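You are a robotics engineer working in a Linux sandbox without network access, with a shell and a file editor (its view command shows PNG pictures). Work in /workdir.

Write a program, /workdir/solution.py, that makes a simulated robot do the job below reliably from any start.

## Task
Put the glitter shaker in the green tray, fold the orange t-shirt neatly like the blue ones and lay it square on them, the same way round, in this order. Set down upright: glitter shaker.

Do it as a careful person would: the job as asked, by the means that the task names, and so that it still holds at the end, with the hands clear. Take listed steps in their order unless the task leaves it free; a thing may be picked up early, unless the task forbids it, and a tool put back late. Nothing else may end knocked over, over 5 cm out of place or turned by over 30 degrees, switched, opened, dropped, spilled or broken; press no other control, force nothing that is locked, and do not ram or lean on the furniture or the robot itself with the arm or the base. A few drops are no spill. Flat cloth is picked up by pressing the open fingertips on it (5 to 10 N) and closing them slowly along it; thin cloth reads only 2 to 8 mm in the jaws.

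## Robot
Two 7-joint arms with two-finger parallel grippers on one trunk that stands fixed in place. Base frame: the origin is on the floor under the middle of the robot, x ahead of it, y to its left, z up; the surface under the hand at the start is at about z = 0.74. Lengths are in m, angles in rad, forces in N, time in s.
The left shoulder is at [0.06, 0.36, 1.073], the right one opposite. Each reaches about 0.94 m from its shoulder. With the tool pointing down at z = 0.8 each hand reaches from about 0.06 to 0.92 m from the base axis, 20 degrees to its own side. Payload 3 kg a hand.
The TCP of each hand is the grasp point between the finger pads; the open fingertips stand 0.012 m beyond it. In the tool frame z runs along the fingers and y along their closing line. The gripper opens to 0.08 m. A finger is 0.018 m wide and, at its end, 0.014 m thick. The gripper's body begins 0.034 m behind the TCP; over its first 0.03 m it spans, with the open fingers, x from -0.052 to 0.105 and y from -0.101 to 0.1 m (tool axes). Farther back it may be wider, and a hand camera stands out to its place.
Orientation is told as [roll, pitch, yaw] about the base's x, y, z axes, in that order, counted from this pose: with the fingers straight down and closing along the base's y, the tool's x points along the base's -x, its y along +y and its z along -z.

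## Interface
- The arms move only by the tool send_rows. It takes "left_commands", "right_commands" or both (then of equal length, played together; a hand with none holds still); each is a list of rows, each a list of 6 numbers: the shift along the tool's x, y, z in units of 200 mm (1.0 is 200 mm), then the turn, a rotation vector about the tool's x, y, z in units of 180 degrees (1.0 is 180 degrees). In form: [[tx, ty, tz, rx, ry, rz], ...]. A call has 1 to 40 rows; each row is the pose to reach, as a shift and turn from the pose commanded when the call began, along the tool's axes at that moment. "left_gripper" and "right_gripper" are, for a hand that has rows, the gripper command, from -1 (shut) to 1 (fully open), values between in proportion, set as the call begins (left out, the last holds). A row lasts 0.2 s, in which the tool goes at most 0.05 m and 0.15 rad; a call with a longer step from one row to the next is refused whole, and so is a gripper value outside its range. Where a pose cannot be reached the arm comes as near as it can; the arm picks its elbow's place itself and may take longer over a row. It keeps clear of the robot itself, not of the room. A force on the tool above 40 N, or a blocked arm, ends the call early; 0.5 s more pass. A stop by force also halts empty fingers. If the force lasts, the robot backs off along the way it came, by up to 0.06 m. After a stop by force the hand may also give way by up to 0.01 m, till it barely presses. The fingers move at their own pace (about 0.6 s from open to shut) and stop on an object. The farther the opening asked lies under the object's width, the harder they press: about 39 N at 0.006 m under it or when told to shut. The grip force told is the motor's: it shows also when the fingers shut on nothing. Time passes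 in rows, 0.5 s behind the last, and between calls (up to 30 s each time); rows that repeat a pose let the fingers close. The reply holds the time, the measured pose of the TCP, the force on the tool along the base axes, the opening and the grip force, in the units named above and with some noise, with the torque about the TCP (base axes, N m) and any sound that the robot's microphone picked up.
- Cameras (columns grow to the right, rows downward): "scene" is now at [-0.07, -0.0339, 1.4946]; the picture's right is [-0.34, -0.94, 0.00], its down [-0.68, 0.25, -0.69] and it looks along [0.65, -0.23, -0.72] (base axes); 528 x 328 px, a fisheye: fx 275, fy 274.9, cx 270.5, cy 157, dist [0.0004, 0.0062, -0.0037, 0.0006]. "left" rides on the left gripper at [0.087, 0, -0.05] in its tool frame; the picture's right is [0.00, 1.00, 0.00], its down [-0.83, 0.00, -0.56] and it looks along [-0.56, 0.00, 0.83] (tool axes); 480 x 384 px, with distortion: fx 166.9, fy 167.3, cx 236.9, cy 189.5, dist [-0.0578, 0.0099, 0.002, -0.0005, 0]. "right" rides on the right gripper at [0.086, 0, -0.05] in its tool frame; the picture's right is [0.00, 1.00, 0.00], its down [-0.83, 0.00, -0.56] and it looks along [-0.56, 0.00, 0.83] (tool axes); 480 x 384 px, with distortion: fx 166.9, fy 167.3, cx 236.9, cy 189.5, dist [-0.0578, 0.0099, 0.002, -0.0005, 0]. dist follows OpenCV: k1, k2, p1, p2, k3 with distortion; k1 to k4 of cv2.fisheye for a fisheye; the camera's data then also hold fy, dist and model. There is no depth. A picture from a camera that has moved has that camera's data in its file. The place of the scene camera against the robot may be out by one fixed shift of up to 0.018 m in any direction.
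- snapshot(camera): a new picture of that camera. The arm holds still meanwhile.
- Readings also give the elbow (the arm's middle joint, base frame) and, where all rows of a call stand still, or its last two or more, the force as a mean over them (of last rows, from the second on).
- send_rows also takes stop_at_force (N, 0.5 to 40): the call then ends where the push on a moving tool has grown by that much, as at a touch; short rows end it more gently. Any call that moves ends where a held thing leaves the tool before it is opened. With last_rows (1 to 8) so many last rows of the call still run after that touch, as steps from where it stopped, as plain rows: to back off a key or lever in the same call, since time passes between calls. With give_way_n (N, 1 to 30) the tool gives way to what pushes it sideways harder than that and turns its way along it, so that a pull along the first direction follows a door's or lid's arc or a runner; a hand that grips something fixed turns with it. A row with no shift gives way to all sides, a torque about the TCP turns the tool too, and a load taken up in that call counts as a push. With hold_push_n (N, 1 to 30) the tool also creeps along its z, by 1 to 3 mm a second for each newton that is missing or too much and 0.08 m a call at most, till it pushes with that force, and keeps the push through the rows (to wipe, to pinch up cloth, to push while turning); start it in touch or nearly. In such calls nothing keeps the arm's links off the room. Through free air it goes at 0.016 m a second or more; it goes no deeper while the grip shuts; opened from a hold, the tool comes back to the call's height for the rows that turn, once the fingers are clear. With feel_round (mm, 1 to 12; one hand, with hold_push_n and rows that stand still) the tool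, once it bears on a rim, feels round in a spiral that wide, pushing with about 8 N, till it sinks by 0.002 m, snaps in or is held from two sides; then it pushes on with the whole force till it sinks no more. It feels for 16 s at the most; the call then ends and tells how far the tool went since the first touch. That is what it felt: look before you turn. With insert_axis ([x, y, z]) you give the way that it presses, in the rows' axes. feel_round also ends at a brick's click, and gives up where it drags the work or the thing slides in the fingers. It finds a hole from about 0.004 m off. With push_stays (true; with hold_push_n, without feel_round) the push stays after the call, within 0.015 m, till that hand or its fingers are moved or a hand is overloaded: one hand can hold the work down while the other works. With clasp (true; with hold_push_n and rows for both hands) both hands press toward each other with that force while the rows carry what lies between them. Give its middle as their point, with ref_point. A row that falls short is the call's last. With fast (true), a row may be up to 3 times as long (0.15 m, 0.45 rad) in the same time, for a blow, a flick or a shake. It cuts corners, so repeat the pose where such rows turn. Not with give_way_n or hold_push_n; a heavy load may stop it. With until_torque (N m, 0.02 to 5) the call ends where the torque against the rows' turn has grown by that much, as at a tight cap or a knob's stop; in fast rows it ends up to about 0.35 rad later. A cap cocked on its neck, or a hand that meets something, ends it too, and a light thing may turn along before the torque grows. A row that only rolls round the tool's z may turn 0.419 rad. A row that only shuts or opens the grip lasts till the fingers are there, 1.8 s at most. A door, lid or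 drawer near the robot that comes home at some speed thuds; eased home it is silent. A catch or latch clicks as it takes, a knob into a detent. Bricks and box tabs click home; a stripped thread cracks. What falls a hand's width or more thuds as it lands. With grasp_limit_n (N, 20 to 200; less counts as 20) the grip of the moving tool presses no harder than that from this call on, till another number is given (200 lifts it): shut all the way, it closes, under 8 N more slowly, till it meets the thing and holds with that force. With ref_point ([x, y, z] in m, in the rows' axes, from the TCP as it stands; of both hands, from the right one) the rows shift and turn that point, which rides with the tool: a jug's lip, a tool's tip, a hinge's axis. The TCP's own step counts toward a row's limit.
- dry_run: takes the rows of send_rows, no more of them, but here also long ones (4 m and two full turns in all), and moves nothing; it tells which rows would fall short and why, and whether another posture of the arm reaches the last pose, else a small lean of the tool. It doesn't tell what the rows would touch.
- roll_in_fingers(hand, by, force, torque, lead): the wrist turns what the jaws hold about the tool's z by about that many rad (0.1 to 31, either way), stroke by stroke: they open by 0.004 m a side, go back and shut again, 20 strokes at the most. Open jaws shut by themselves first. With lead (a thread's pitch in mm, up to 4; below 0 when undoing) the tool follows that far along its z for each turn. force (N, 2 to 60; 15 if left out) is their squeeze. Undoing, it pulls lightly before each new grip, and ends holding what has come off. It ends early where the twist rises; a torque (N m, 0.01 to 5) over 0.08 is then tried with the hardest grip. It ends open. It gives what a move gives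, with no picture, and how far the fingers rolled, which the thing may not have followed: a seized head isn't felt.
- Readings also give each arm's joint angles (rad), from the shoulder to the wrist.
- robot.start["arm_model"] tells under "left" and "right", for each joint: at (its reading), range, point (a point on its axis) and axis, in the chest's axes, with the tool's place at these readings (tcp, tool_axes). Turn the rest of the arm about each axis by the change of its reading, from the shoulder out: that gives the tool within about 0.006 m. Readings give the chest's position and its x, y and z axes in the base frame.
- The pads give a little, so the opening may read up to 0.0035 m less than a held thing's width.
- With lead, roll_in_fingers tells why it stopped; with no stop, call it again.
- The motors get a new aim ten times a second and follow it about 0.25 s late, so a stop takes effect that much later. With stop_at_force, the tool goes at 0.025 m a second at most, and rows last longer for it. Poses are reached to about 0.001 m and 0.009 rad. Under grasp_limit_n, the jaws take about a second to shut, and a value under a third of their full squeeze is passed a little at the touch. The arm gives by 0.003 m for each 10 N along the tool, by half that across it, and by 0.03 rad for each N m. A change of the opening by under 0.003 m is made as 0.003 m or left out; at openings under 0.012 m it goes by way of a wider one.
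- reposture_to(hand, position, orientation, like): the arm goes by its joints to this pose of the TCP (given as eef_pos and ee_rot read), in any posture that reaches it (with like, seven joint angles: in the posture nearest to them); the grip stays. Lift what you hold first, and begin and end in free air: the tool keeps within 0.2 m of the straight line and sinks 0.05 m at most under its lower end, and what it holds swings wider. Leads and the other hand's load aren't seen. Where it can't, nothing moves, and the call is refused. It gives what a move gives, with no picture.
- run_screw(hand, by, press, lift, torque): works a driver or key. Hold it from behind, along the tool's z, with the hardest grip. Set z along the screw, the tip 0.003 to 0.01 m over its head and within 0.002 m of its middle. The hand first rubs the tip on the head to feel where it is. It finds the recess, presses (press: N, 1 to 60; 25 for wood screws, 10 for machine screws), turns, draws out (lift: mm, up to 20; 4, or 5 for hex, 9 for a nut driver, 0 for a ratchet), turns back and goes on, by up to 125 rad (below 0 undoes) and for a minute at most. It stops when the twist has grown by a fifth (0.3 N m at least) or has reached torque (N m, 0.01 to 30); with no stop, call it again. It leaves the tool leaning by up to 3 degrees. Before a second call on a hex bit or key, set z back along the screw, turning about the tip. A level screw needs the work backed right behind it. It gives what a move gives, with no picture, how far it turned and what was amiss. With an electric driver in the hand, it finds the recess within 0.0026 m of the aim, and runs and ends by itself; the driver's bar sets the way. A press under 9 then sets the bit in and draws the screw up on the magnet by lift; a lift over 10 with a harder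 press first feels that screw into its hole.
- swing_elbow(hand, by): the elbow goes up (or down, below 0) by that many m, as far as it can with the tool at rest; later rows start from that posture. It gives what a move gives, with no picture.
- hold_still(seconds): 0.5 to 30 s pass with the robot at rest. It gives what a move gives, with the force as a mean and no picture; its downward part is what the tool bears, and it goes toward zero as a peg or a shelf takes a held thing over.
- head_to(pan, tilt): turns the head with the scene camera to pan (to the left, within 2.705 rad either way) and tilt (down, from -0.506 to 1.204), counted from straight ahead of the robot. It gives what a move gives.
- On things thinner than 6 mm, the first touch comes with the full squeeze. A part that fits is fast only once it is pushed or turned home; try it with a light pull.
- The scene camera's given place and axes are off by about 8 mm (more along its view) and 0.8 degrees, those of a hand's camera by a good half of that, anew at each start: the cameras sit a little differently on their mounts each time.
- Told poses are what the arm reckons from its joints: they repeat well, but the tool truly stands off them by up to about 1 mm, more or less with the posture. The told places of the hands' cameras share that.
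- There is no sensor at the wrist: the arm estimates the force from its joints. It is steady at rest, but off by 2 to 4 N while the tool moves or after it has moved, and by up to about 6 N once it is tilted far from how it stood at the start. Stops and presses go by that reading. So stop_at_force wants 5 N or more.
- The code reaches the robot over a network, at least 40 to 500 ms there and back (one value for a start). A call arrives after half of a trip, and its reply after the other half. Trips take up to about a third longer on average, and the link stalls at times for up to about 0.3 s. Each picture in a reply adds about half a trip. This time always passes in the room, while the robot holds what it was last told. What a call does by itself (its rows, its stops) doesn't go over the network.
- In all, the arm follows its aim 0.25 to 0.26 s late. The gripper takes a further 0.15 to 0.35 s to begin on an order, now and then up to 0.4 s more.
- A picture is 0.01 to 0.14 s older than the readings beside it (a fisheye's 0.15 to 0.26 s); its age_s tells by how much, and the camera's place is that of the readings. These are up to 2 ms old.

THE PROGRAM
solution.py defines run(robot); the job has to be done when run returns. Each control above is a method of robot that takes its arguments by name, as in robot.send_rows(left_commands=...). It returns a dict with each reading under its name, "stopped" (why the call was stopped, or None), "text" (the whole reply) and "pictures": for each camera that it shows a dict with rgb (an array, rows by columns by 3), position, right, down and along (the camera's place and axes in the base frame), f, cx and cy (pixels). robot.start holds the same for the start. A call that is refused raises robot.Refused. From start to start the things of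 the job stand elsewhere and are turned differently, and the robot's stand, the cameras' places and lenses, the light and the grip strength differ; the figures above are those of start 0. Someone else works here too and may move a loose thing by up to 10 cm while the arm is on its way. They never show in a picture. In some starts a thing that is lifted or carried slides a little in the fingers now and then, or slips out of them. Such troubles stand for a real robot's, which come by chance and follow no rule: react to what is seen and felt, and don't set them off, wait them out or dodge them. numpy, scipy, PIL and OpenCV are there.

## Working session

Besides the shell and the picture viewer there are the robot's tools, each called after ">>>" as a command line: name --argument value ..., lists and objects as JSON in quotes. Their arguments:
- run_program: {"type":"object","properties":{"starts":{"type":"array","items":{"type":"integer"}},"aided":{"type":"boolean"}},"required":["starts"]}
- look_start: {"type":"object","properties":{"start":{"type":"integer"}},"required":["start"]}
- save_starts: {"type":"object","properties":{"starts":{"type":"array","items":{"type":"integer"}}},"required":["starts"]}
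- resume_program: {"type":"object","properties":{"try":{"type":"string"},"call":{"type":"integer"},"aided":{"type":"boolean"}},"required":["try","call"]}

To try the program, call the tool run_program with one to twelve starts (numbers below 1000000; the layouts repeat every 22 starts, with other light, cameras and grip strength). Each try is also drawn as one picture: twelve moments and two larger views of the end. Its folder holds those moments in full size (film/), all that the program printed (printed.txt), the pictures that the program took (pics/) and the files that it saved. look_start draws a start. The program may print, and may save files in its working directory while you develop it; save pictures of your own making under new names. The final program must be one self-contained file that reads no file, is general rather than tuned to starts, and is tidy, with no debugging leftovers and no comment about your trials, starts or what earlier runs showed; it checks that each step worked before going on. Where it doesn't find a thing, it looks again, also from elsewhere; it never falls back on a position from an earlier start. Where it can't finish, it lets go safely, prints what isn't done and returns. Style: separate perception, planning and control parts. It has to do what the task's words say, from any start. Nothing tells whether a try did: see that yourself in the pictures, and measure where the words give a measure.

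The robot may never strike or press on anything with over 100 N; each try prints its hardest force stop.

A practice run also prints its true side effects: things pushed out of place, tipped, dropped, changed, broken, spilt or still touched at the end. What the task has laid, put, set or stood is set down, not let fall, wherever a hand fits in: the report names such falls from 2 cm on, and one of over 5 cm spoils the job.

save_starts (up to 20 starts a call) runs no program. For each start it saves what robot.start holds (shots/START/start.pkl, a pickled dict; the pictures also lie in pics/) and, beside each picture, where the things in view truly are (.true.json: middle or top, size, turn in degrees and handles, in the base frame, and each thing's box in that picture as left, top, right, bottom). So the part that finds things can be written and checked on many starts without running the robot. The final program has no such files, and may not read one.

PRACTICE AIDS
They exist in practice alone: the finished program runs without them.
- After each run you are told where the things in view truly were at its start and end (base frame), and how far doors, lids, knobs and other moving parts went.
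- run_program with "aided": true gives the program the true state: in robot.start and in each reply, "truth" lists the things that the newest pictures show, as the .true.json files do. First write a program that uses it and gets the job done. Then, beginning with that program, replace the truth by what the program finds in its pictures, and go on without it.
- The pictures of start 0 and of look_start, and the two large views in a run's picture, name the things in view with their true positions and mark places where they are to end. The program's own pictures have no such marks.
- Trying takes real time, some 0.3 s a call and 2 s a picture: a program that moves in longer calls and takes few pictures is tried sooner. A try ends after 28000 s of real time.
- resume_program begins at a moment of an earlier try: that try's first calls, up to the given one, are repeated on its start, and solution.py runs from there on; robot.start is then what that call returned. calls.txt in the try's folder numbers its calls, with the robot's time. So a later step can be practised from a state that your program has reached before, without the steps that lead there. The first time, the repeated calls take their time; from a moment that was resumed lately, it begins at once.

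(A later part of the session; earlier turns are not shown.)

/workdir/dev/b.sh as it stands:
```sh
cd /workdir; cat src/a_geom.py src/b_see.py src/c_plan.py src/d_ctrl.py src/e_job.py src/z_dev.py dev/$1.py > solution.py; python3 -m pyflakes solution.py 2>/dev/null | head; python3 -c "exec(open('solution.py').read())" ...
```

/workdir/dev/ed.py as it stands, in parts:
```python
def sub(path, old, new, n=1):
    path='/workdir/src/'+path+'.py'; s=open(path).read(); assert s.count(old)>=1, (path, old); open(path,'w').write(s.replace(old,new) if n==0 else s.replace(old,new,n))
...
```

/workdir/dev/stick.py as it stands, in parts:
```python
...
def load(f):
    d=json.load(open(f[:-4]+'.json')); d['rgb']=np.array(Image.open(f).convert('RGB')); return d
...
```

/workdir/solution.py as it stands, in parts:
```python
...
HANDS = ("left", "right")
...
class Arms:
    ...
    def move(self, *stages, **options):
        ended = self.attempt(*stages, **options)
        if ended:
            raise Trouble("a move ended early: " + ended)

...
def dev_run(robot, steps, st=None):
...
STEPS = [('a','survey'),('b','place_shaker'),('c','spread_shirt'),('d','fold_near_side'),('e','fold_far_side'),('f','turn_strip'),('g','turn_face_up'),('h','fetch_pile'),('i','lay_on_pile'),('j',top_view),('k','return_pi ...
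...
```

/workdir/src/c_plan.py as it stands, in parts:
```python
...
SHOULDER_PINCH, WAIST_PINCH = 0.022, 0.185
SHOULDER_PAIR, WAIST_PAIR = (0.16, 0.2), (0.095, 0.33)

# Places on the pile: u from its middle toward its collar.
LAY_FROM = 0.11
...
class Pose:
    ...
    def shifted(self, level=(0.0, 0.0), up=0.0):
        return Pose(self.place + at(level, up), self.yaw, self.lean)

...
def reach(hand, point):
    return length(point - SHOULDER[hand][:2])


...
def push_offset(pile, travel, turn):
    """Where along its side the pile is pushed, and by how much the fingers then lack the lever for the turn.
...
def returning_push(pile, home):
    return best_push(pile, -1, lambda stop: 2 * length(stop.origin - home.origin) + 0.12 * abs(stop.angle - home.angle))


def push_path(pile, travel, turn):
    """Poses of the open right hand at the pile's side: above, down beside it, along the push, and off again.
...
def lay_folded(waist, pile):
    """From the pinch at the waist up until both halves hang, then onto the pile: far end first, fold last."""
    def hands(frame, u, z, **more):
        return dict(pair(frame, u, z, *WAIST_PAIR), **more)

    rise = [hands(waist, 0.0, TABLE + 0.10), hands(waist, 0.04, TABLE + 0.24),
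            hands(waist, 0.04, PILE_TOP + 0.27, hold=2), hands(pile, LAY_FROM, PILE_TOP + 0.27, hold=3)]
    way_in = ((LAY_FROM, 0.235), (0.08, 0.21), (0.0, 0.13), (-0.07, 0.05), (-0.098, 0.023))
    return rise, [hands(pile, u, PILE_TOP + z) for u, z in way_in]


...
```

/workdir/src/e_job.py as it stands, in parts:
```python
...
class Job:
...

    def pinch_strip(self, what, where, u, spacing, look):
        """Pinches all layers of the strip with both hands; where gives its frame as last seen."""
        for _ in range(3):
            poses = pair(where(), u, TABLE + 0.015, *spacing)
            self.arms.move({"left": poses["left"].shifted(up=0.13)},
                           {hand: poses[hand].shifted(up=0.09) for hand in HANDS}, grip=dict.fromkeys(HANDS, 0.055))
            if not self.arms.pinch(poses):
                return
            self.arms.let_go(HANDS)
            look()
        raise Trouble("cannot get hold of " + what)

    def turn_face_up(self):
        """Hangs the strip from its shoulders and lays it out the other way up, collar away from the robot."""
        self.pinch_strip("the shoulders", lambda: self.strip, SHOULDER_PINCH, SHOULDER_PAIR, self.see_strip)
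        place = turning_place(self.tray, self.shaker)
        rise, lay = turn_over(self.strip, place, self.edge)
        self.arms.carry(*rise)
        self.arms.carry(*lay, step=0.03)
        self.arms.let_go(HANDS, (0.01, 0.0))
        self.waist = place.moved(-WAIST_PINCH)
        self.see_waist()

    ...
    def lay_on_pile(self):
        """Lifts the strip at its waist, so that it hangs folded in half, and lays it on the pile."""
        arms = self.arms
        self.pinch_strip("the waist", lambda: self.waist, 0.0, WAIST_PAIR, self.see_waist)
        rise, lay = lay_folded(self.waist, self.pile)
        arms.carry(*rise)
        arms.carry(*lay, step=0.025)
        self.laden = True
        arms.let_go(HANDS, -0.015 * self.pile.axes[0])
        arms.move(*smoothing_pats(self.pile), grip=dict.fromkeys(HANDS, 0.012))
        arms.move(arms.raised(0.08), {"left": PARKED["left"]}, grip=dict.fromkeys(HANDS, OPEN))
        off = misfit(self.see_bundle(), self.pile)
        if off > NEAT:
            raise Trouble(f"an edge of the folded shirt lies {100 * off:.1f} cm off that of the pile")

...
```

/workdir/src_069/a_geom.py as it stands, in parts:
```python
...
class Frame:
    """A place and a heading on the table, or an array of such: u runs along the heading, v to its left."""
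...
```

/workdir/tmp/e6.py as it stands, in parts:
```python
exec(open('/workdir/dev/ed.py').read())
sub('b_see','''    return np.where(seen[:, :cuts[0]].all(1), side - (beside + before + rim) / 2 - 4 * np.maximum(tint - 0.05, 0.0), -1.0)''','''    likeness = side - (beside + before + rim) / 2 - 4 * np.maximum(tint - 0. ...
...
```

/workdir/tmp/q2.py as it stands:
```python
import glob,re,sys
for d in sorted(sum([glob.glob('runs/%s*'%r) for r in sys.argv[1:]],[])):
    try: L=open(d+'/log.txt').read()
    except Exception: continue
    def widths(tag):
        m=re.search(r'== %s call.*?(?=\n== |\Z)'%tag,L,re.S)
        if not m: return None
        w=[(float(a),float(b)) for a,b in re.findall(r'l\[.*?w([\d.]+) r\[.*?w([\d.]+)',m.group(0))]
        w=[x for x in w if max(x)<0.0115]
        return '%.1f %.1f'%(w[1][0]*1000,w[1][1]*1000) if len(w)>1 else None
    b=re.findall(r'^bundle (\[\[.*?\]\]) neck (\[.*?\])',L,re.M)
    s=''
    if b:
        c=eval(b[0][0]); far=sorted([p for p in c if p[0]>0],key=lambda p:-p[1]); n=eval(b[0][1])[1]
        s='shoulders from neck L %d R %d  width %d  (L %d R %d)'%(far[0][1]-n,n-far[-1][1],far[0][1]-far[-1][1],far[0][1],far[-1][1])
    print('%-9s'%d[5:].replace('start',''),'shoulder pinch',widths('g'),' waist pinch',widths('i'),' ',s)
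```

View /workdir/tmp/b.png

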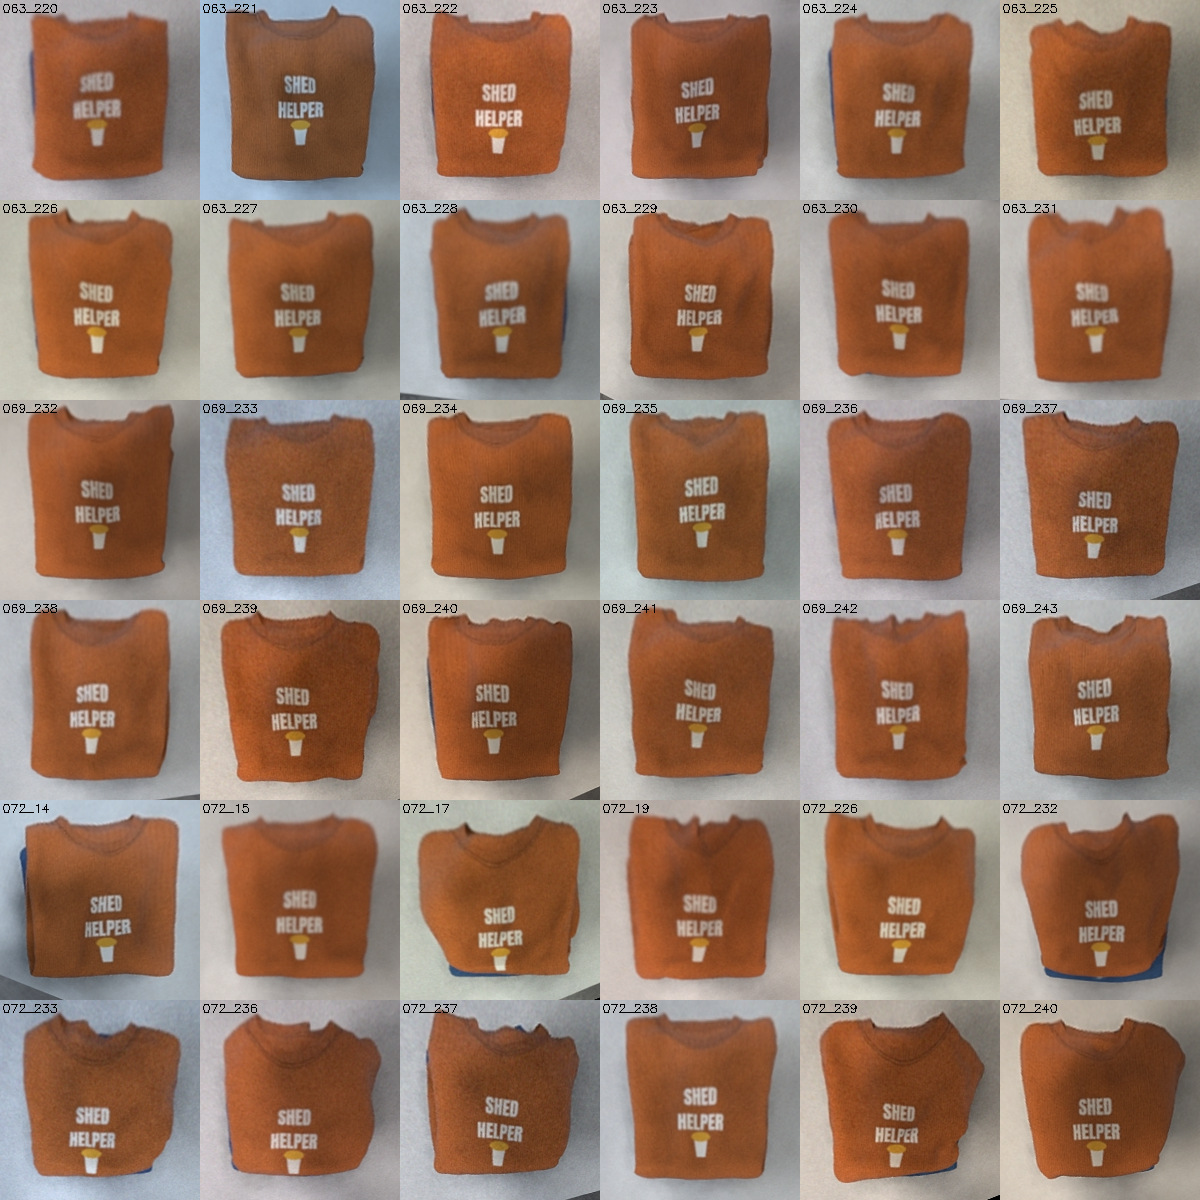

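```bash
cd /workdir; python3 - <<'E'
exec(open('/workdir/dev/ed.py').read())
sub('c_plan.py','''SHOULDER_PAIR, WAIST_PAIR = (0.16, 0.2), (0.095, 0.33)
''','''SHOULDER_PAIR, WAIST_PAIR = (0.16, 0.2), (0.095, 0.33)
SHOULDER_OPENING, WAIST_OPENING = 0.055, 0.073
''')
sub('c_plan.py','''way_in = ((LAY_FROM, 0.235), (0.08, 0.21), (0.0, 0.13), (-0.07, 0.05), (-0.098, 0.023))''','''way_in = ((LAY_FROM, 0.226), (0.08, 0.201), (0.0, 0.121), (-0.066, 0.05), (-0.094, 0.023))''')
sub('e_job.py','def pinch_strip(self, what, where, u, spacing, look):','def pinch_strip(self, what, where, u, spacing, opening, look):')
sub('e_job.py','''            self.arms.move({"left": poses["left"].shifted(up=0.13)},
                           {hand: poses[hand].shifted(up=0.09) for hand in HANDS}, grip=dict.fromkeys(HANDS, 0.055))''','''            self.arms.move({"left": poses["left"].shifted(up=0.13)},
                           {hand: poses[hand].shifted(up=0.09) for hand in HANDS}, grip=dict.fromkeys(HANDS, opening))''')
sub('e_job.py','''        self.pinch_strip("the shoulders", lambda: self.strip, SHOULDER_PINCH, SHOULDER_PAIR, self.see_strip)''','''        self.pinch_strip("the shoulders", lambda: self.strip, SHOULDER_PINCH, SHOULDER_PAIR, SHOULDER_OPENING,
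                         self.see_strip)''')
sub('e_job.py','0.0, WAIST_PAIR, self.see_waist)','0.0, WAIST_PAIR, WAIST_OPENING, self.see_waist)')
E
cat dev/ed.py; cat > dev/t26.py <<'E'
NEAT = 0.06
def run(robot):
    dev_run(robot, STEPS)
E
bash dev/b.sh t26; grep -n "OPENING" solution.py
```

```text
def sub(path, old, new, n=1):
    path='/workdir/src/'+path+'.py'; s=open(path).read(); assert s.count(old)>=1, (path, old); open(path,'w').write(s.replace(old,new) if n==0 else s.replace(old,new,n))
def redef(path, name, new):
    """replace a whole top-level function or method"""
    import re
    path='/workdir/src/'+path+'.py'; s=open(path).read()
    m=re.search(r'^( *)def %s\(.*?\n(?=\n*(?:\1(?:def |class |@|[A-Za-z#])| {0,3}[A-Za-z#])|\n*\Z)'%name, s, re.S|re.M)
    assert m, name
    open(path,'w').write(s[:m.start()]+(new.strip('\n')+'\n' if new.strip() else '')+(s[m.end():] if new.strip() else s[m.end():].lstrip('\n')))
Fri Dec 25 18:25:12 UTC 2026Traceback (most recent call last):
  File "<stdin>", line 2, in <module>
  File "<string>", line 2, in sub
FileNotFoundError: [Errno 2] No such file or directory: '/workdir/src/c_plan.py.py'
```

```bash
cd /workdir; python3 - <<'E'
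exec(open('/workdir/dev/ed.py').read())
sub('c_plan','''SHOULDER_PAIR, WAIST_PAIR = (0.16, 0.2), (0.095, 0.33)
''','''SHOULDER_PAIR, WAIST_PAIR = (0.16, 0.2), (0.095, 0.33)
SHOULDER_OPENING, WAIST_OPENING = 0.055, 0.073
''')
sub('c_plan','''way_in = ((LAY_FROM, 0.235), (0.08, 0.21), (0.0, 0.13), (-0.07, 0.05), (-0.098, 0.023))''','''way_in = ((LAY_FROM, 0.226), (0.08, 0.201), (0.0, 0.121), (-0.066, 0.05), (-0.094, 0.023))''')
sub('e_job','def pinch_strip(self, what, where, u, spacing, look):','def pinch_strip(self, what, where, u, spacing, opening, look):')
sub('e_job','''grip=dict.fromkeys(HANDS, 0.055))''','''grip=dict.fromkeys(HANDS, opening))''')
sub('e_job','''        self.pinch_strip("the shoulders", lambda: self.strip, SHOULDER_PINCH, SHOULDER_PAIR, self.see_strip)''','''        self.pinch_strip("the shoulders", lambda: self.strip, SHOULDER_PINCH, SHOULDER_PAIR, SHOULDER_OPENING,
                         self.see_strip)''')
sub('e_job','0.0, WAIST_PAIR, self.see_waist)','0.0, WAIST_PAIR, WAIST_OPENING, self.see_waist)')
E
bash dev/b.sh t26; grep -n "OPENING\|HANDS, opening" solution.py
```

```text
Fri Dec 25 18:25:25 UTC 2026
420:SHOULDER_OPENING, WAIST_OPENING = 0.055, 0.073
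1196:                           {hand: poses[hand].shifted(up=0.09) for hand in HANDS}, grip=dict.fromkeys(HANDS, opening))
1205:        self.pinch_strip("the shoulders", lambda: self.strip, SHOULDER_PINCH, SHOULDER_PAIR, SHOULDER_OPENING,
1258:        self.pinch_strip("the waist", lambda: self.waist, 0.0, WAIST_PAIR, WAIST_OPENING, self.see_waist)
```

>>> run_program --starts '[3,4,11,13,14,15,21,233,236,237,239,240]' --aided true

```text
start 3: the program ran to its end; ended at 291 s after 131 calls; force stops 0; side effects: none; picture: runs/078_start3/film.png
truly, at the start (base frame, m): glitter shaker middle [0.651, -0.239, 0.766], turned -115.0 degrees; green tray top [0.706, 0.353, 0.744], turned -100.0 degrees; orange t-shirt middle [0.744, 0.058, 0.75], its own corners (two of the hem, then the upper outer ends) [[0.685, 0.155, 0.767], [0.662, 0.115, 0.742], [0.752, 0.243, 0.758], [0.703, -0.211, 0.741]], the middle of its top edge [0.71, -0.021, 0.772], 42% lying open; small tray middle [0.706, 0.353, 0.752], turned -100.0 degrees; folded blue t-shirt middle [0.81, -0.46, 0.771], turned -93.0 degrees
truly, at the end (base frame, m): glitter shaker middle [0.702, 0.351, 0.77], turned -129.0 degrees; green tray top [0.706, 0.353, 0.744], turned -100.0 degrees; orange t-shirt middle [0.793, -0.461, 0.795], its own corners (two of the hem, then the upper outer ends) [[0.888, -0.429, 0.796], [0.873, -0.51, 0.792], [0.858, -0.458, 0.79], [0.854, -0.415, 0.795]], the middle of its top edge [0.906, -0.481, 0.783], 28% lying open; small tray middle [0.706, 0.353, 0.752], turned -100.0 degrees; folded blue t-shirt middle [0.798, -0.459, 0.771], turned -101.0 degrees; folded blue t-shirt middle [0.806, -0.472, 0.75], turned -103.0 degrees
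DONE

start 4: the program ran to its end; ended at 282 s after 123 calls; force stops 0; side effects: none; picture: runs/078_start4/film.png
truly, at the start (base frame, m): glitter shaker middle [0.614, -0.151, 0.766], turned -164.0 degrees; green tray top [0.773, 0.347, 0.744], turned -77.0 degrees; orange t-shirt middle [0.79, 0.103, 0.75], its own corners (two of the hem, then the upper outer ends) [[0.739, 0.204, 0.767], [0.713, 0.166, 0.742], [0.813, 0.286, 0.758], [0.728, -0.162, 0.741]], the middle of its top edge [0.75, 0.027, 0.772], 42% lying open; folded blue t-shirt middle [0.77, -0.452, 0.771], turned -61.0 degrees; small tray middle [0.773, 0.347, 0.752], turned -77.0 degrees; folded blue t-shirt middle [0.782, -0.453, 0.75], turned -64.0 degrees
truly, at the end (base frame, m): glitter shaker middle [0.77, 0.345, 0.77], turned -165.0 degrees; green tray top [0.773, 0.347, 0.744], turned -77.0 degrees; orange t-shirt middle [0.754, -0.443, 0.794], its own corners (two of the hem, then the upper outer ends) [[0.833, -0.388, 0.795], [0.855, -0.465, 0.794], [0.811, -0.438, 0.786], [0.792, -0.379, 0.792]], the middle of its top edge [0.86, -0.376, 0.781], 28% lying open; folded blue t-shirt middle [0.763, -0.445, 0.771], turned -65.0 degrees; folded blue t-shirt middle [0.775, -0.446, 0.75], turned -68.0 degrees; small tray middle [0.773, 0.347, 0.752], turned -77.0 degrees
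DONE

start 11: the program ran to its end; ended at 292 s after 134 calls; force stops 0; side effects: none; picture: runs/078_start11/film.png
truly, at the start (base frame, m): glitter shaker middle [0.636, -0.3, 0.766], turned 109.0 degrees; green tray top [0.789, 0.354, 0.744], turned -108.0 degrees; orange t-shirt middle [0.71, 0.067, 0.75], its own corners (two of the hem, then the upper outer ends) [[0.64, 0.157, 0.767], [0.622, 0.115, 0.742], [0.697, 0.252, 0.758], [0.699, -0.205, 0.741]], the middle of its top edge [0.685, -0.015, 0.772], 42% lying open; small tray middle [0.789, 0.354, 0.752], turned -108.0 degrees; folded blue t-shirt middle [0.676, -0.474, 0.771], turned -82.0 degrees; folded blue t-shirt middle [0.69, -0.475, 0.75], turned -84.0 degrees
truly, at the end (base frame, m): glitter shaker middle [0.785, 0.354, 0.77], turned 107.0 degrees; green tray top [0.789, 0.354, 0.744], turned -108.0 degrees; orange t-shirt middle [0.672, -0.468, 0.794], its own corners (two of the hem, then the upper outer ends) [[0.761, -0.437, 0.788], [0.765, -0.524, 0.79], [0.738, -0.491, 0.787], [0.731, -0.438, 0.795]], the middle of its top edge [0.797, -0.443, 0.782], 29% lying open; folded blue t-shirt middle [0.679, -0.472, 0.771], turned -84.0 degrees; folded blue t-shirt middle [0.692, -0.473, 0.75], turned -86.0 degrees; small tray middle [0.789, 0.354, 0.752], turned -108.0 degrees
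DONE

start 13: the program ran to its end; ended at 293 s after 129 calls; force stops 0; side effects: none; picture: runs/078_start13/film.png
truly, at the start (base frame, m): glitter shaker middle [0.63, -0.32, 0.766], turned 38.0 degrees; green tray top [0.758, 0.342, 0.744], turned -78.0 degrees; orange t-shirt middle [0.726, 0.051, 0.75], its own corners (two of the hem, then the upper outer ends) [[0.66, 0.143, 0.767], [0.64, 0.102, 0.742], [0.72, 0.236, 0.758], [0.704, -0.221, 0.741]], the middle of its top edge [0.698, -0.03, 0.772], 42% lying open; small tray middle [0.758, 0.342, 0.752], turned -78.0 degrees; folded blue t-shirt middle [0.748, -0.5, 0.771], turned -102.0 degrees; folded blue t-shirt middle [0.756, -0.514, 0.75], turned -105.0 degrees
truly, at the end (base frame, m): glitter shaker middle [0.749, 0.343, 0.77], turned 38.0 degrees; green tray top [0.758, 0.342, 0.744], turned -78.0 degrees; orange t-shirt middle [0.735, -0.491, 0.794], its own corners (two of the hem, then the upper outer ends) [[0.828, -0.488, 0.79], [0.798, -0.575, 0.791], [0.792, -0.539, 0.787], [0.8, -0.491, 0.79]], the middle of its top edge [0.854, -0.516, 0.783], 28% lying open; folded blue t-shirt middle [0.744, -0.494, 0.771], turned -105.0 degrees; folded blue t-shirt middle [0.751, -0.504, 0.75], turned -107.0 degrees; small tray middle [0.758, 0.342, 0.752], turned -78.0 degrees
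DONE

start 14: the program ran to its end; ended at 295 s after 134 calls; force stops 0; side effects: none; picture: runs/078_start14/film.png
truly, at the start (base frame, m): glitter shaker middle [0.788, -0.342, 0.766], turned 146.0 degrees; green tray top [0.68, 0.333, 0.744], turned -52.0 degrees; orange t-shirt middle [0.808, 0.06, 0.75], its own corners (two of the hem, then the upper outer ends) [[0.74, 0.151, 0.767], [0.721, 0.109, 0.742], [0.797, 0.245, 0.758], [0.795, -0.212, 0.741]], the middle of its top edge [0.783, -0.021, 0.772], 42% lying open; small tray middle [0.68, 0.333, 0.752], turned -52.0 degrees; folded blue t-shirt middle [0.78, -0.501, 0.771], turned -89.0 degrees
truly, at the end (base frame, m): glitter shaker middle [0.679, 0.333, 0.77], turned 87.0 degrees; green tray top [0.68, 0.333, 0.744], turned -52.0 degrees; orange t-shirt middle [0.765, -0.509, 0.795], its own corners (two of the hem, then the upper outer ends) [[0.865, -0.476, 0.787], [0.841, -0.57, 0.798], [0.809, -0.533, 0.786], [0.809, -0.511, 0.793]], the middle of its top edge [0.884, -0.497, 0.786], 28% lying open; small tray middle [0.68, 0.333, 0.752], turned -52.0 degrees; folded blue t-shirt middle [0.775, -0.502, 0.771], turned -94.0 degrees; folded blue t-shirt middle [0.784, -0.513, 0.75], turned -97.0 degrees
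DONE

start 15: the program ran to its end; ended at 351 s after 133 calls; force stops 0; side effects: none; picture: runs/078_start15/film.png
truly, at the start (base frame, m): glitter shaker middle [0.67, -0.227, 0.766], turned 88.0 degrees; green tray top [0.793, 0.328, 0.744], turned -62.0 degrees; orange t-shirt middle [0.76, 0.047, 0.75], its own corners (two of the hem, then the upper outer ends) [[0.701, 0.144, 0.767], [0.678, 0.104, 0.742], [0.768, 0.232, 0.758], [0.719, -0.222, 0.741]], the middle of its top edge [0.726, -0.032, 0.772], 42% lying open; small tray middle [0.793, 0.328, 0.752], turned -62.0 degrees
truly, at the end (base frame, m): glitter shaker middle [0.791, 0.328, 0.77], turned 60.0 degrees; green tray top [0.793, 0.328, 0.744], turned -62.0 degrees; orange t-shirt middle [0.745, -0.494, 0.794], its own corners (two of the hem, then the upper outer ends) [[0.835, -0.439, 0.788], [0.852, -0.522, 0.789], [0.805, -0.501, 0.786], [0.774, -0.428, 0.795]], the middle of its top edge [0.862, -0.451, 0.783], 28% lying open; folded blue t-shirt middle [0.753, -0.488, 0.771], turned -74.0 degrees; folded blue t-shirt middle [0.765, -0.485, 0.75], turned -76.0 degrees; small tray middle [0.793, 0.328, 0.752], turned -62.0 degrees
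DONE

start 21: the program ran to its end; ended at 299 s after 129 calls; force stops 0; side effects: none; picture: runs/078_start21/film.png
truly, at the start (base frame, m): glitter shaker middle [0.656, -0.312, 0.766], turned -108.0 degrees; green tray top [0.818, 0.237, 0.744], turned -81.0 degrees; orange t-shirt middle [0.74, -0.038, 0.75], its own corners (two of the hem, then the upper outer ends) [[0.675, 0.055, 0.767], [0.655, 0.014, 0.742], [0.737, 0.146, 0.758], [0.715, -0.309, 0.741]], the middle of its top edge [0.711, -0.119, 0.772], 42% lying open; small tray middle [0.818, 0.237, 0.752], turned -81.0 degrees; folded blue t-shirt middle [0.786, -0.478, 0.771], turned -91.0 degrees; folded blue t-shirt middle [0.796, -0.488, 0.75], turned -94.0 degrees
truly, at the end (base frame, m): glitter shaker middle [0.809, 0.243, 0.77], turned -126.0 degrees; green tray top [0.818, 0.237, 0.744], turned -81.0 degrees; orange t-shirt middle [0.77, -0.479, 0.795], its own corners (two of the hem, then the upper outer ends) [[0.859, -0.481, 0.792], [0.849, -0.55, 0.79], [0.841, -0.574, 0.785], [0.825, -0.481, 0.794]], the middle of its top edge [0.891, -0.471, 0.782], 27% lying open; folded blue t-shirt middle [0.773, -0.471, 0.771], turned -95.0 degrees; folded blue t-shirt middle [0.782, -0.482, 0.75], turned -97.0 degrees; small tray middle [0.818, 0.237, 0.752], turned -81.0 degrees
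DONE

start 233: the program ran to its end; ended at 316 s after 133 calls; force stops 0; side effects: none; picture: runs/078_start233/film.png
truly, at the start (base frame, m): glitter shaker middle [0.63, -0.32, 0.766], turned 38.0 degrees; green tray top [0.758, 0.342, 0.744], turned -78.0 degrees; orange t-shirt middle [0.726, 0.051, 0.75], its own corners (two of the hem, then the upper outer ends) [[0.66, 0.143, 0.767], [0.64, 0.102, 0.742], [0.72, 0.236, 0.758], [0.704, -0.221, 0.741]], the middle of its top edge [0.698, -0.03, 0.772], 42% lying open; small tray middle [0.758, 0.342, 0.752], turned -78.0 degrees
truly, at the end (base frame, m): glitter shaker middle [0.752, 0.345, 0.77], turned 62.0 degrees; green tray top [0.758, 0.342, 0.744], turned -78.0 degrees; orange t-shirt middle [0.738, -0.5, 0.794], its own corners (two of the hem, then the upper outer ends) [[0.829, -0.497, 0.79], [0.805, -0.595, 0.787], [0.794, -0.543, 0.787], [0.815, -0.484, 0.793]], the middle of its top edge [0.855, -0.534, 0.778], 28% lying open; folded blue t-shirt middle [0.741, -0.493, 0.771], turned -105.0 degrees; folded blue t-shirt middle [0.749, -0.505, 0.75], turned -107.0 degrees; small tray middle [0.758, 0.342, 0.752], turned -78.0 degrees
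DONE

start 236: the program ran to its end; ended at 279 s after 127 calls; force stops 0; side effects: none; picture: runs/078_start236/film.png
truly, at the start (base frame, m): glitter shaker middle [0.596, -0.2, 0.766], turned 52.0 degrees; green tray top [0.792, 0.428, 0.744], turned -126.0 degrees; orange t-shirt middle [0.759, 0.162, 0.75], its own corners (two of the hem, then the upper outer ends) [[0.693, 0.254, 0.767], [0.674, 0.213, 0.742], [0.753, 0.347, 0.758], [0.739, -0.11, 0.741]], the middle of its top edge [0.732, 0.081, 0.772], 42% lying open
truly, at the end (base frame, m): glitter shaker middle [0.787, 0.424, 0.77], turned 52.0 degrees; green tray top [0.792, 0.427, 0.744], turned -126.0 degrees; orange t-shirt middle [0.769, -0.385, 0.794], its own corners (two of the hem, then the upper outer ends) [[0.855, -0.396, 0.79], [0.837, -0.485, 0.788], [0.84, -0.394, 0.81], [0.839, -0.378, 0.794]], the middle of its top edge [0.891, -0.398, 0.782], 29% lying open; folded blue t-shirt middle [0.774, -0.387, 0.771], turned -104.0 degrees; folded blue t-shirt middle [0.781, -0.397, 0.75], turned -105.0 degrees; small tray middle [0.792, 0.427, 0.752], turned -126.0 degrees
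DONE

start 237: the program ran to its end; ended at 297 s after 136 calls; force stops 1, the hardest at 40 N; side effects: none; picture: runs/078_start237/film.png
truly, at the start (base frame, m): glitter shaker middle [0.695, -0.235, 0.766], turned 15.0 degrees; green tray top [0.652, 0.351, 0.744], turned -92.0 degrees; orange t-shirt middle [0.754, 0.089, 0.75], its own corners (two of the hem, then the upper outer ends) [[0.694, 0.186, 0.767], [0.672, 0.146, 0.742], [0.761, 0.274, 0.758], [0.714, -0.18, 0.741]], the middle of its top edge [0.72, 0.01, 0.772], 42% lying open; small tray middle [0.652, 0.351, 0.752], turned -92.0 degrees; folded blue t-shirt middle [0.757, -0.425, 0.771], turned -104.0 degrees; folded blue t-shirt middle [0.764, -0.438, 0.75], turned -106.0 degrees
truly, at the end (base frame, m): glitter shaker middle [0.649, 0.352, 0.77], turned -11.0 degrees; green tray top [0.652, 0.351, 0.744], turned -92.0 degrees; orange t-shirt middle [0.726, -0.421, 0.798], its own corners (two of the hem, then the upper outer ends) [[0.796, -0.425, 0.794], [0.792, -0.487, 0.812], [0.758, -0.411, 0.795], [0.77, -0.392, 0.8]], the middle of its top edge [0.824, -0.464, 0.783], 25% lying open; folded blue t-shirt middle [0.736, -0.413, 0.771], turned -107.0 degrees; small tray middle [0.652, 0.351, 0.752], turned -92.0 degrees; folded blue t-shirt middle [0.743, -0.423, 0.75], turned -109.0 degrees
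DONE

start 239: the program ran to its end; ended at 282 s after 130 calls; force stops 0; side effects: none; picture: runs/078_start239/film.png
truly, at the start (base frame, m): glitter shaker middle [0.66, -0.283, 0.766], turned 158.0 degrees; green tray top [0.773, 0.348, 0.744], turned -77.0 degrees; orange t-shirt middle [0.781, 0.059, 0.75], its own corners (two of the hem, then the upper outer ends) [[0.717, 0.152, 0.767], [0.696, 0.111, 0.742], [0.779, 0.243, 0.758], [0.755, -0.212, 0.741]], the middle of its top edge [0.752, -0.022, 0.772], 42% lying open; small tray middle [0.773, 0.348, 0.752], turned -77.0 degrees
truly, at the end (base frame, m): glitter shaker middle [0.765, 0.345, 0.77], turned 171.0 degrees; green tray top [0.773, 0.348, 0.744], turned -77.0 degrees; orange t-shirt middle [0.724, -0.476, 0.795], its own corners (two of the hem, then the upper outer ends) [[0.805, -0.49, 0.799], [0.77, -0.545, 0.802], [0.761, -0.533, 0.791], [0.788, -0.48, 0.8]], the middle of its top edge [0.841, -0.515, 0.781], 27% lying open; folded blue t-shirt middle [0.73, -0.474, 0.771], turned -114.0 degrees; folded blue t-shirt middle [0.735, -0.48, 0.75], turned -116.0 degrees; small tray middle [0.773, 0.348, 0.752], turned -77.0 degrees
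DONE

start 240: the program ran to its end; ended at 281 s after 130 calls; force stops 0; side effects: none; picture: runs/078_start240/film.png
truly, at the start (base frame, m): glitter shaker middle [0.631, -0.247, 0.766], turned 143.0 degrees; green tray top [0.761, 0.285, 0.744], turned -55.0 degrees; orange t-shirt middle [0.688, 0.012, 0.75], its own corners (two of the hem, then the upper outer ends) [[0.617, 0.1, 0.767], [0.599, 0.058, 0.742], [0.672, 0.195, 0.758], [0.682, -0.261, 0.741]], the middle of its top edge [0.665, -0.071, 0.772], 42% lying open; folded blue t-shirt middle [0.706, -0.526, 0.771], turned -111.0 degrees; folded blue t-shirt middle [0.712, -0.535, 0.75], turned -113.0 degrees; small tray middle [0.761, 0.285, 0.752], turned -55.0 degrees
truly, at the end (base frame, m): glitter shaker middle [0.755, 0.29, 0.77], turned 114.0 degrees; green tray top [0.761, 0.285, 0.744], turned -55.0 degrees; orange t-shirt middle [0.701, -0.523, 0.794], its own corners (two of the hem, then the upper outer ends) [[0.791, -0.535, 0.787], [0.766, -0.579, 0.795], [0.782, -0.515, 0.797], [0.772, -0.525, 0.792]], the middle of its top edge [0.821, -0.567, 0.775], 28% lying open; folded blue t-shirt middle [0.703, -0.521, 0.771], turned -111.0 degrees; folded blue t-shirt middle [0.709, -0.528, 0.75], turned -113.0 degrees; small tray middle [0.761, 0.285, 0.752], turned -55.0 degrees
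DONE
```

```bash
cd /workdir; python3 tmp/q2.py 078; python3 dev/stick.py 078; grep -B3 -A3 ">>" runs/078_start237/log.txt | cut -c1-220 | tail -40
```

```text
078_11    shoulder pinch 4.7 3.7  waist pinch 7.7 6.8   shoulders from neck L 98 R 120  width 218  (L 117 R -101)
078_13    shoulder pinch 4.8 4.4  waist pinch 7.8 6.7   shoulders from neck L 98 R 119  width 217  (L 106 R -111)
078_14    shoulder pinch 3.7 4.3  waist pinch 8.2 7.7   shoulders from neck L 95 R 106  width 201  (L 107 R -94)
078_15    shoulder pinch 3.5 4.0  waist pinch 7.8 7.7   shoulders from neck L 96 R 107  width 203  (L 102 R -101)
078_21    shoulder pinch 3.1 3.5  waist pinch 7.0 8.6   shoulders from neck L 91 R 104  width 195  (L 104 R -91)
078_233   shoulder pinch 6.2 4.7  waist pinch 8.2 6.6   shoulders from neck L 97 R 108  width 205  (L 89 R -116)
078_236   shoulder pinch 4.5 4.3  waist pinch 8.3 7.3   shoulders from neck L 96 R 119  width 215  (L 119 R -96)
078_237   shoulder pinch 3.6 5.1  waist pinch 7.2 7.2   shoulders from neck L 92 R 92  width 184  (L 76 R -108)
078_239   shoulder pinch 3.8 4.2  waist pinch 8.3 6.7   shoulders from neck L 84 R 108  width 192  (L 97 R -95)
078_240   shoulder pinch 3.6 4.2  waist pinch 6.6 6.6   shoulders from neck L 100 R 120  width 220  (L 103 R -117)
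078_3     shoulder pinch 1.6 4.3  waist pinch 6.6 7.4   shoulders from neck L 102 R 108  width 210  (L 107 R -103)
078_4     shoulder pinch 3.3 3.9  waist pinch 7.3 7.2   shoulders from neck L 92 R 110  width 202  (L 113 R -89)
078_11    long 249 wide 205 (max 222)  stick L  8 R  9 
078_13    long 246 wide 200 (max 222)  stick L  8 R 13 
078_14    long 249 wide 206 (max 221)  stick L 12 R  3 
078_15    long 246 wide 200 (max 209)  stick L  8 R  1 
078_21    long 248 wide 192 (max 212)  stick L 10 R 10 
078_233   long 250 wide 199 (max 215)  stick L  9 R  7 
078_236   long 251 wide 208 (max 228)  stick L  8 R 11 
078_237   long 239 wide 193 (max 202)  stick L  3 R  6 
078_239   long 257 wide 188 (max 205)  stick L 10 R  8 
078_240   long 253 wide 196 (max 217)  stick L  8 R 13 
078_3     long 242 wide 214 (max 227)  stick L  7 R  6 
078_4     long 247 wide 201 (max 215)  stick L  7 R  6 
mean [200.2 216.1 248.1   8.2   7.7]
  11 t14 n1 r[0.6979, -0.2349, 0.7664] F[0.0, -1.1, 0.7] w0.0351
  12 t16 n7 r[0.63, -0.1799, 0.8019] F[0.4, -0.1, 0.6] w0.0348
  13 t18 n11 r[0.6306, -0.1803, 0.7747] F[0.3, -0.5, 0.6] w0.0348
  >> stopped in row 9 (right hand): the force on the tool changed by as much as was asked; the commanded pose now lies on the row's line, as far along as the tool got
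  14 t20 n1 r[0.6298, -0.1802, 0.7747] F[-0.1, -0.2, -0.1] w0.0579
  15 t21 n5 r[0.6297, -0.1804, 0.8839] F[-0.3, -1.1, -0.2] w0.0579
  16 t23 n7 r[0.6193, -0.4406, 1.0194] F[-0.1, -0.3, 0.0] w0.0579
--
  21 t33 n1 l[0.6284, -0.1838, 0.7658] F[-0.5, -1.5, 1.0] w0.0348
  22 t37 n15 l[0.6508, 0.3522, 0.8054] F[0.0, -1.2, -0.6] w0.0348
  23 t40 n11 l[0.65, 0.3509, 0.7699] F[0.0, -2.0, -0.2] w0.0348
  >> stopped in row 11 (left hand): the force on the tool changed by as much as was asked; the commanded pose now lies on the row's line, as far along as the tool got
  24 t41 n1 l[0.6498, 0.3522, 0.7697] F[0.4, -4.6, 2.1] w0.0579
  25 t43 n5 l[0.6496, 0.3519, 0.8792] F[0.1, -0.1, -1.1] w0.0579
  26 t44 n3 l[0.5858, 0.3532, 0.9696] F[-1.3, -2.3, -0.9] w0.0798
--
  118 t267 n19 r[0.6375, -0.0699, 0.8162] F[1.1, 1.0, 0.4] w0.0801
  119 t270 n6 r[0.6368, -0.0702, 0.7558] F[1.2, 0.5, 0.3] w0.0801
  120 t273 n18 r[0.7924, -0.2457, 0.7556] F[0.7, -3.1, 1.1] w0.0801
  >> stopped in row 15 (right hand): the force on the tool passed its limit at 40 N (the readings are from after the stop); the commanded pose is now the measured one
  121 t275 n4 r[0.7767, -0.2247, 0.8756] F[1.3, -0.7, -0.7] w0.0801
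  122 t278 n13 r[0.6541, -0.2047, 1.0293] F[0.5, -1.6, -0.3] w0.0801
  123 PIC k0r glitter [0.649, 0.352, 0.77] -11.0 0 | shirt ABCD [[0.81, -0.349, 0.794], [0.824, -0.409, 0.812], [0.77, -0.347, 0.795], [0.776, -0.326, 0.8]] N [0.848, -0.379, 0.783] | small t [0.652, 0.351, 0.752] -92.0 
```

View /workdir/tmp/b.png

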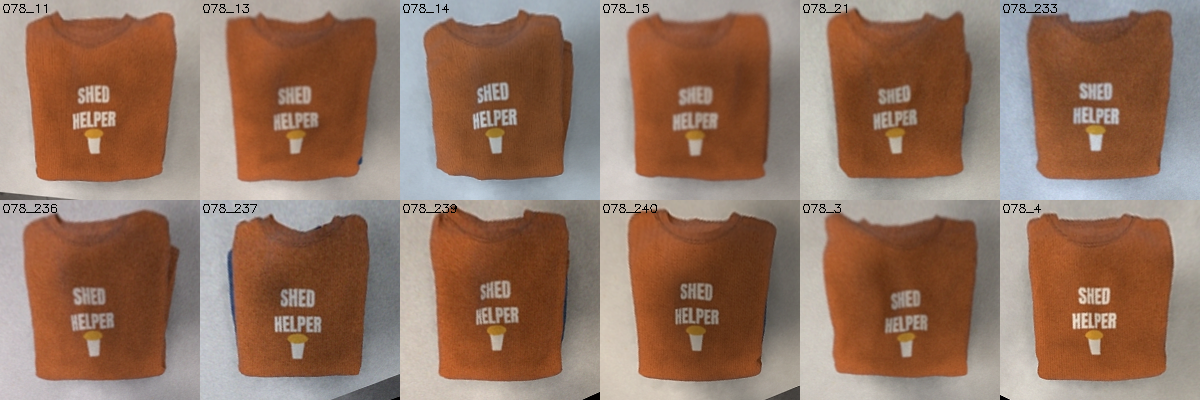

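```bash
cd /workdir; sed -n '/== k/,$p' runs/078_start237/log.txt | cut -c1-330; grep -n "force\|stop" runs/078_start237/printed.txt | head; cat > tmp/q3.py <<'E'
exec(open('/workdir/src/a_geom.py').read()+open('/workdir/src/b_see.py').read()+open('/workdir/src/c_plan.py').read())
import pickle,sys
np.set_printoptions(precision=4,suppress=True)
st=pickle.load(open('runs/%s/states.pkl'%sys.argv[1],'rb'))['k']['job']
pile=Frame(*st['pile'][1:]); home=Frame(*st['pile_home'][1:])
print(pile.origin,pile.angle,home.origin,home.angle)
t=returning_push(pile,home); print(t,push_offset(pile,*t))
for s in push_path(pile,*t)[2]:
    p=s['right']; print(p.place,round(p.yaw,2),p.lean,round(reach('right',p.place[:2]),3))
E
python3 tmp/q3.py 078_start237; for s in 078_start237 076_start237; do sed -n '/== k/,/== l/p' runs/$s/log.txt | grep " r\[" | cut -c1-120; done
```

```text
== k call 116 real 1132
  117 t262 n1 l[0.5804, 0.4014, 1.02] F[-0.1, -2.2, -1.0] w0.0801
  118 t267 n19 r[0.6375, -0.0699, 0.8162] F[1.1, 1.0, 0.4] w0.0801
  119 t270 n6 r[0.6368, -0.0702, 0.7558] F[1.2, 0.5, 0.3] w0.0801
  120 t273 n18 r[0.7924, -0.2457, 0.7556] F[0.7, -3.1, 1.1] w0.0801
  >> stopped in row 15 (right hand): the force on the tool passed its limit at 40 N (the readings are from after the stop); the commanded pose is now the measured one
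  121 t275 n4 r[0.7767, -0.2247, 0.8756] F[1.3, -0.7, -0.7] w0.0801
  122 t278 n13 r[0.6541, -0.2047, 1.0293] F[0.5, -1.6, -0.3] w0.0801
  123 PIC k0r glitter [0.649, 0.352, 0.77] -11.0 0 | shirt ABCD [[0.81, -0.349, 0.794], [0.824, -0.409, 0.812], [0.77, -0.347, 0.795], [0.776, -0.326, 0.8]] N [0.848, -0.379, 0.783] | small t [0.652, 0.351, 0.752] -92.0 0 | folded  [0.749, -0.357, 0.771] -90.0 0 | folded  [0.758, -0.364, 0.75] -93.0 0
  124 t279 n1 l[0.5802, 0.4011, 1.02] F[-0.4, -1.5, 0.7] w0.0801
  125 t283 n14 r[0.786, -0.2253, 0.8162] F[0.4, -1.4, -0.3] w0.0801
  126 t286 n6 r[0.7853, -0.2255, 0.756] F[0.1, -1.8, 0.4] w0.0801
  127 t288 n10 r[0.7935, -0.3141, 0.7568] F[1.4, -0.9, -0.2] w0.0801
  128 t290 n4 r[0.7999, -0.2902, 0.8774] F[0.5, -1.1, -0.3] w0.0801
  129 t293 n11 r[0.6803, -0.4181, 1.0304] F[0.4, -0.7, 0.5] w0.0801
  130 PIC k1r glitter [0.649, 0.352, 0.77] -11.0 0 | shirt ABCD [[0.796, -0.425, 0.794], [0.792, -0.487, 0.812], [0.758, -0.411, 0.795], [0.77, -0.392, 0.8]] N [0.824, -0.464, 0.783] | folded  [0.736, -0.413, 0.771] -107.0 0 | folded  [0.743, -0.423, 0.75] -109.0 0 | small t [0.652, 0.351, 0.752] -92.0 0
== l call 130 real 1228
  131 t294 n2 l[0.5799, 0.4009, 1.0204] F[-0.7, 0.4, 1.6] w0.0801 r[0.707, -0.4194, 1.0204] F[0.1, -0.4, 0.2] w0.0801
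  132 PIC l0r glitter [0.649, 0.352, 0.77] -11.0 0 | shirt ABCD [[0.796, -0.425, 0.794], [0.792, -0.487, 0.812], [0.758, -0.411, 0.795], [0.77, -0.392, 0.8]] N [0.824, -0.464, 0.783] | folded  [0.736, -0.413, 0.771] -107.0 0 | folded  [0.743, -0.423, 0.75] -109.0 0 | small t [0.652, 0.351, 0.752] -92.0 0
bundle [[-107, 84], [-123, -91], [100, -114], [114, 69]] neck [99, -23] top 0.829 home [-20, 14] -2
== m call 132 real 1230
  133 t295 n2 l[0.5868, 0.3531, 0.9702] F[-0.9, -1.2, 1.1] w0.0801
  134 PIC m0l glitter [0.649, 0.352, 0.77] -11.0 0 | shirt ABCD [[0.796, -0.425, 0.794], [0.792, -0.487, 0.812], [0.758, -0.411, 0.795], [0.77, -0.392, 0.8]] N [0.824, -0.464, 0.783] | small t [0.652, 0.351, 0.752] -92.0 0 | folded  [0.736, -0.413, 0.771] -107.0 0 | folded  [0.743, -0.423, 0.75] -109.0 0
  135 PIC m1l glitter [0.649, 0.352, 0.77] -11.0 0 | shirt ABCD [[0.796, -0.425, 0.794], [0.792, -0.487, 0.812], [0.758, -0.411, 0.795], [0.77, -0.392, 0.8]] N [0.824, -0.464, 0.783] | small t [0.652, 0.351, 0.752] -92.0 0 | folded  [0.736, -0.413, 0.771] -107.0 0 | folded  [0.743, -0.423, 0.75] -109.0 0
  136 t297 n2 l[0.5798, 0.401, 1.0203] F[-0.6, -1.2, -1.2] w0.0801 r[0.62, -0.4382, 1.0204] F[1.0, -1.1, 1.3] w0.0801
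DONE real 1235
[ 0.704  -0.2066] 0.6793429744174432 [ 0.7562 -0.4273] -0.26077147581969473
[-0.235  -0.9165] (np.float64(0.035), np.float64(0.0))
[ 0.6578 -0.0936  0.7567] 2.25 [ 0.2827 -0.3501] 0.654
[ 0.6881 -0.1129  0.7567] 2.14 [ 0.2409 -0.3801] 0.675
[ 0.716  -0.1355  0.7567] 2.02 [ 0.1958 -0.4052] 0.693
[ 0.7412 -0.1612  0.7567] 1.91 [ 0.1482 -0.4249] 0.71
[ 0.7632 -0.1896  0.7567] 1.79 [ 0.0987 -0.439 ] 0.724
[ 0.7819 -0.2204  0.7567] 1.68 [ 0.0478 -0.4474] 0.735
[ 0.7969 -0.253   0.7567] 1.56 [-0.0036 -0.45  ] 0.745
[ 0.8081 -0.2872  0.7567] 1.45 [-0.055  -0.4466] 0.752
[ 0.8153 -0.3224  0.7577] 1.33 [-0.0857 -0.4364] 0.756
  118 t267 n19 r[0.6375, -0.0699, 0.8162] F[1.1, 1.0, 0.4] w0.0801
  119 t270 n6 r[0.6368, -0.0702, 0.7558] F[1.2, 0.5, 0.3] w0.0801
  120 t273 n18 r[0.7924, -0.2457, 0.7556] F[0.7, -3.1, 1.1] w0.0801
  121 t275 n4 r[0.7767, -0.2247, 0.8756] F[1.3, -0.7, -0.7] w0.0801
  122 t278 n13 r[0.6541, -0.2047, 1.0293] F[0.5, -1.6, -0.3] w0.0801
  125 t283 n14 r[0.786, -0.2253, 0.8162] F[0.4, -1.4, -0.3] w0.0801
  126 t286 n6 r[0.7853, -0.2255, 0.756] F[0.1, -1.8, 0.4] w0.0801
  127 t288 n10 r[0.7935, -0.3141, 0.7568] F[1.4, -0.9, -0.2] w0.0801
  128 t290 n4 r[0.7999, -0.2902, 0.8774] F[0.5, -1.1, -0.3] w0.0801
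  129 t293 n11 r[0.6803, -0.4181, 1.0304] F[0.4, -0.7, 0.5] w0.0801
  125 t273 n19 r[0.636, -0.0627, 0.8164] F[0.6, -1.3, 0.0] w0.0801
  126 t276 n6 r[0.6363, -0.0631, 0.7565] F[1.6, 0.5, 0.5] w0.0801
  127 t280 n18 r[0.8127, -0.3178, 0.7571] F[0.0, -0.5, -1.0] w0.0801
  128 t282 n4 r[0.8178, -0.2923, 0.8775] F[1.1, -0.8, -1.2] w0.0801
  129 t285 n11 r[0.7063, -0.4244, 1.0313] F[0.5, -0.6, -0.1] w0.0801
```

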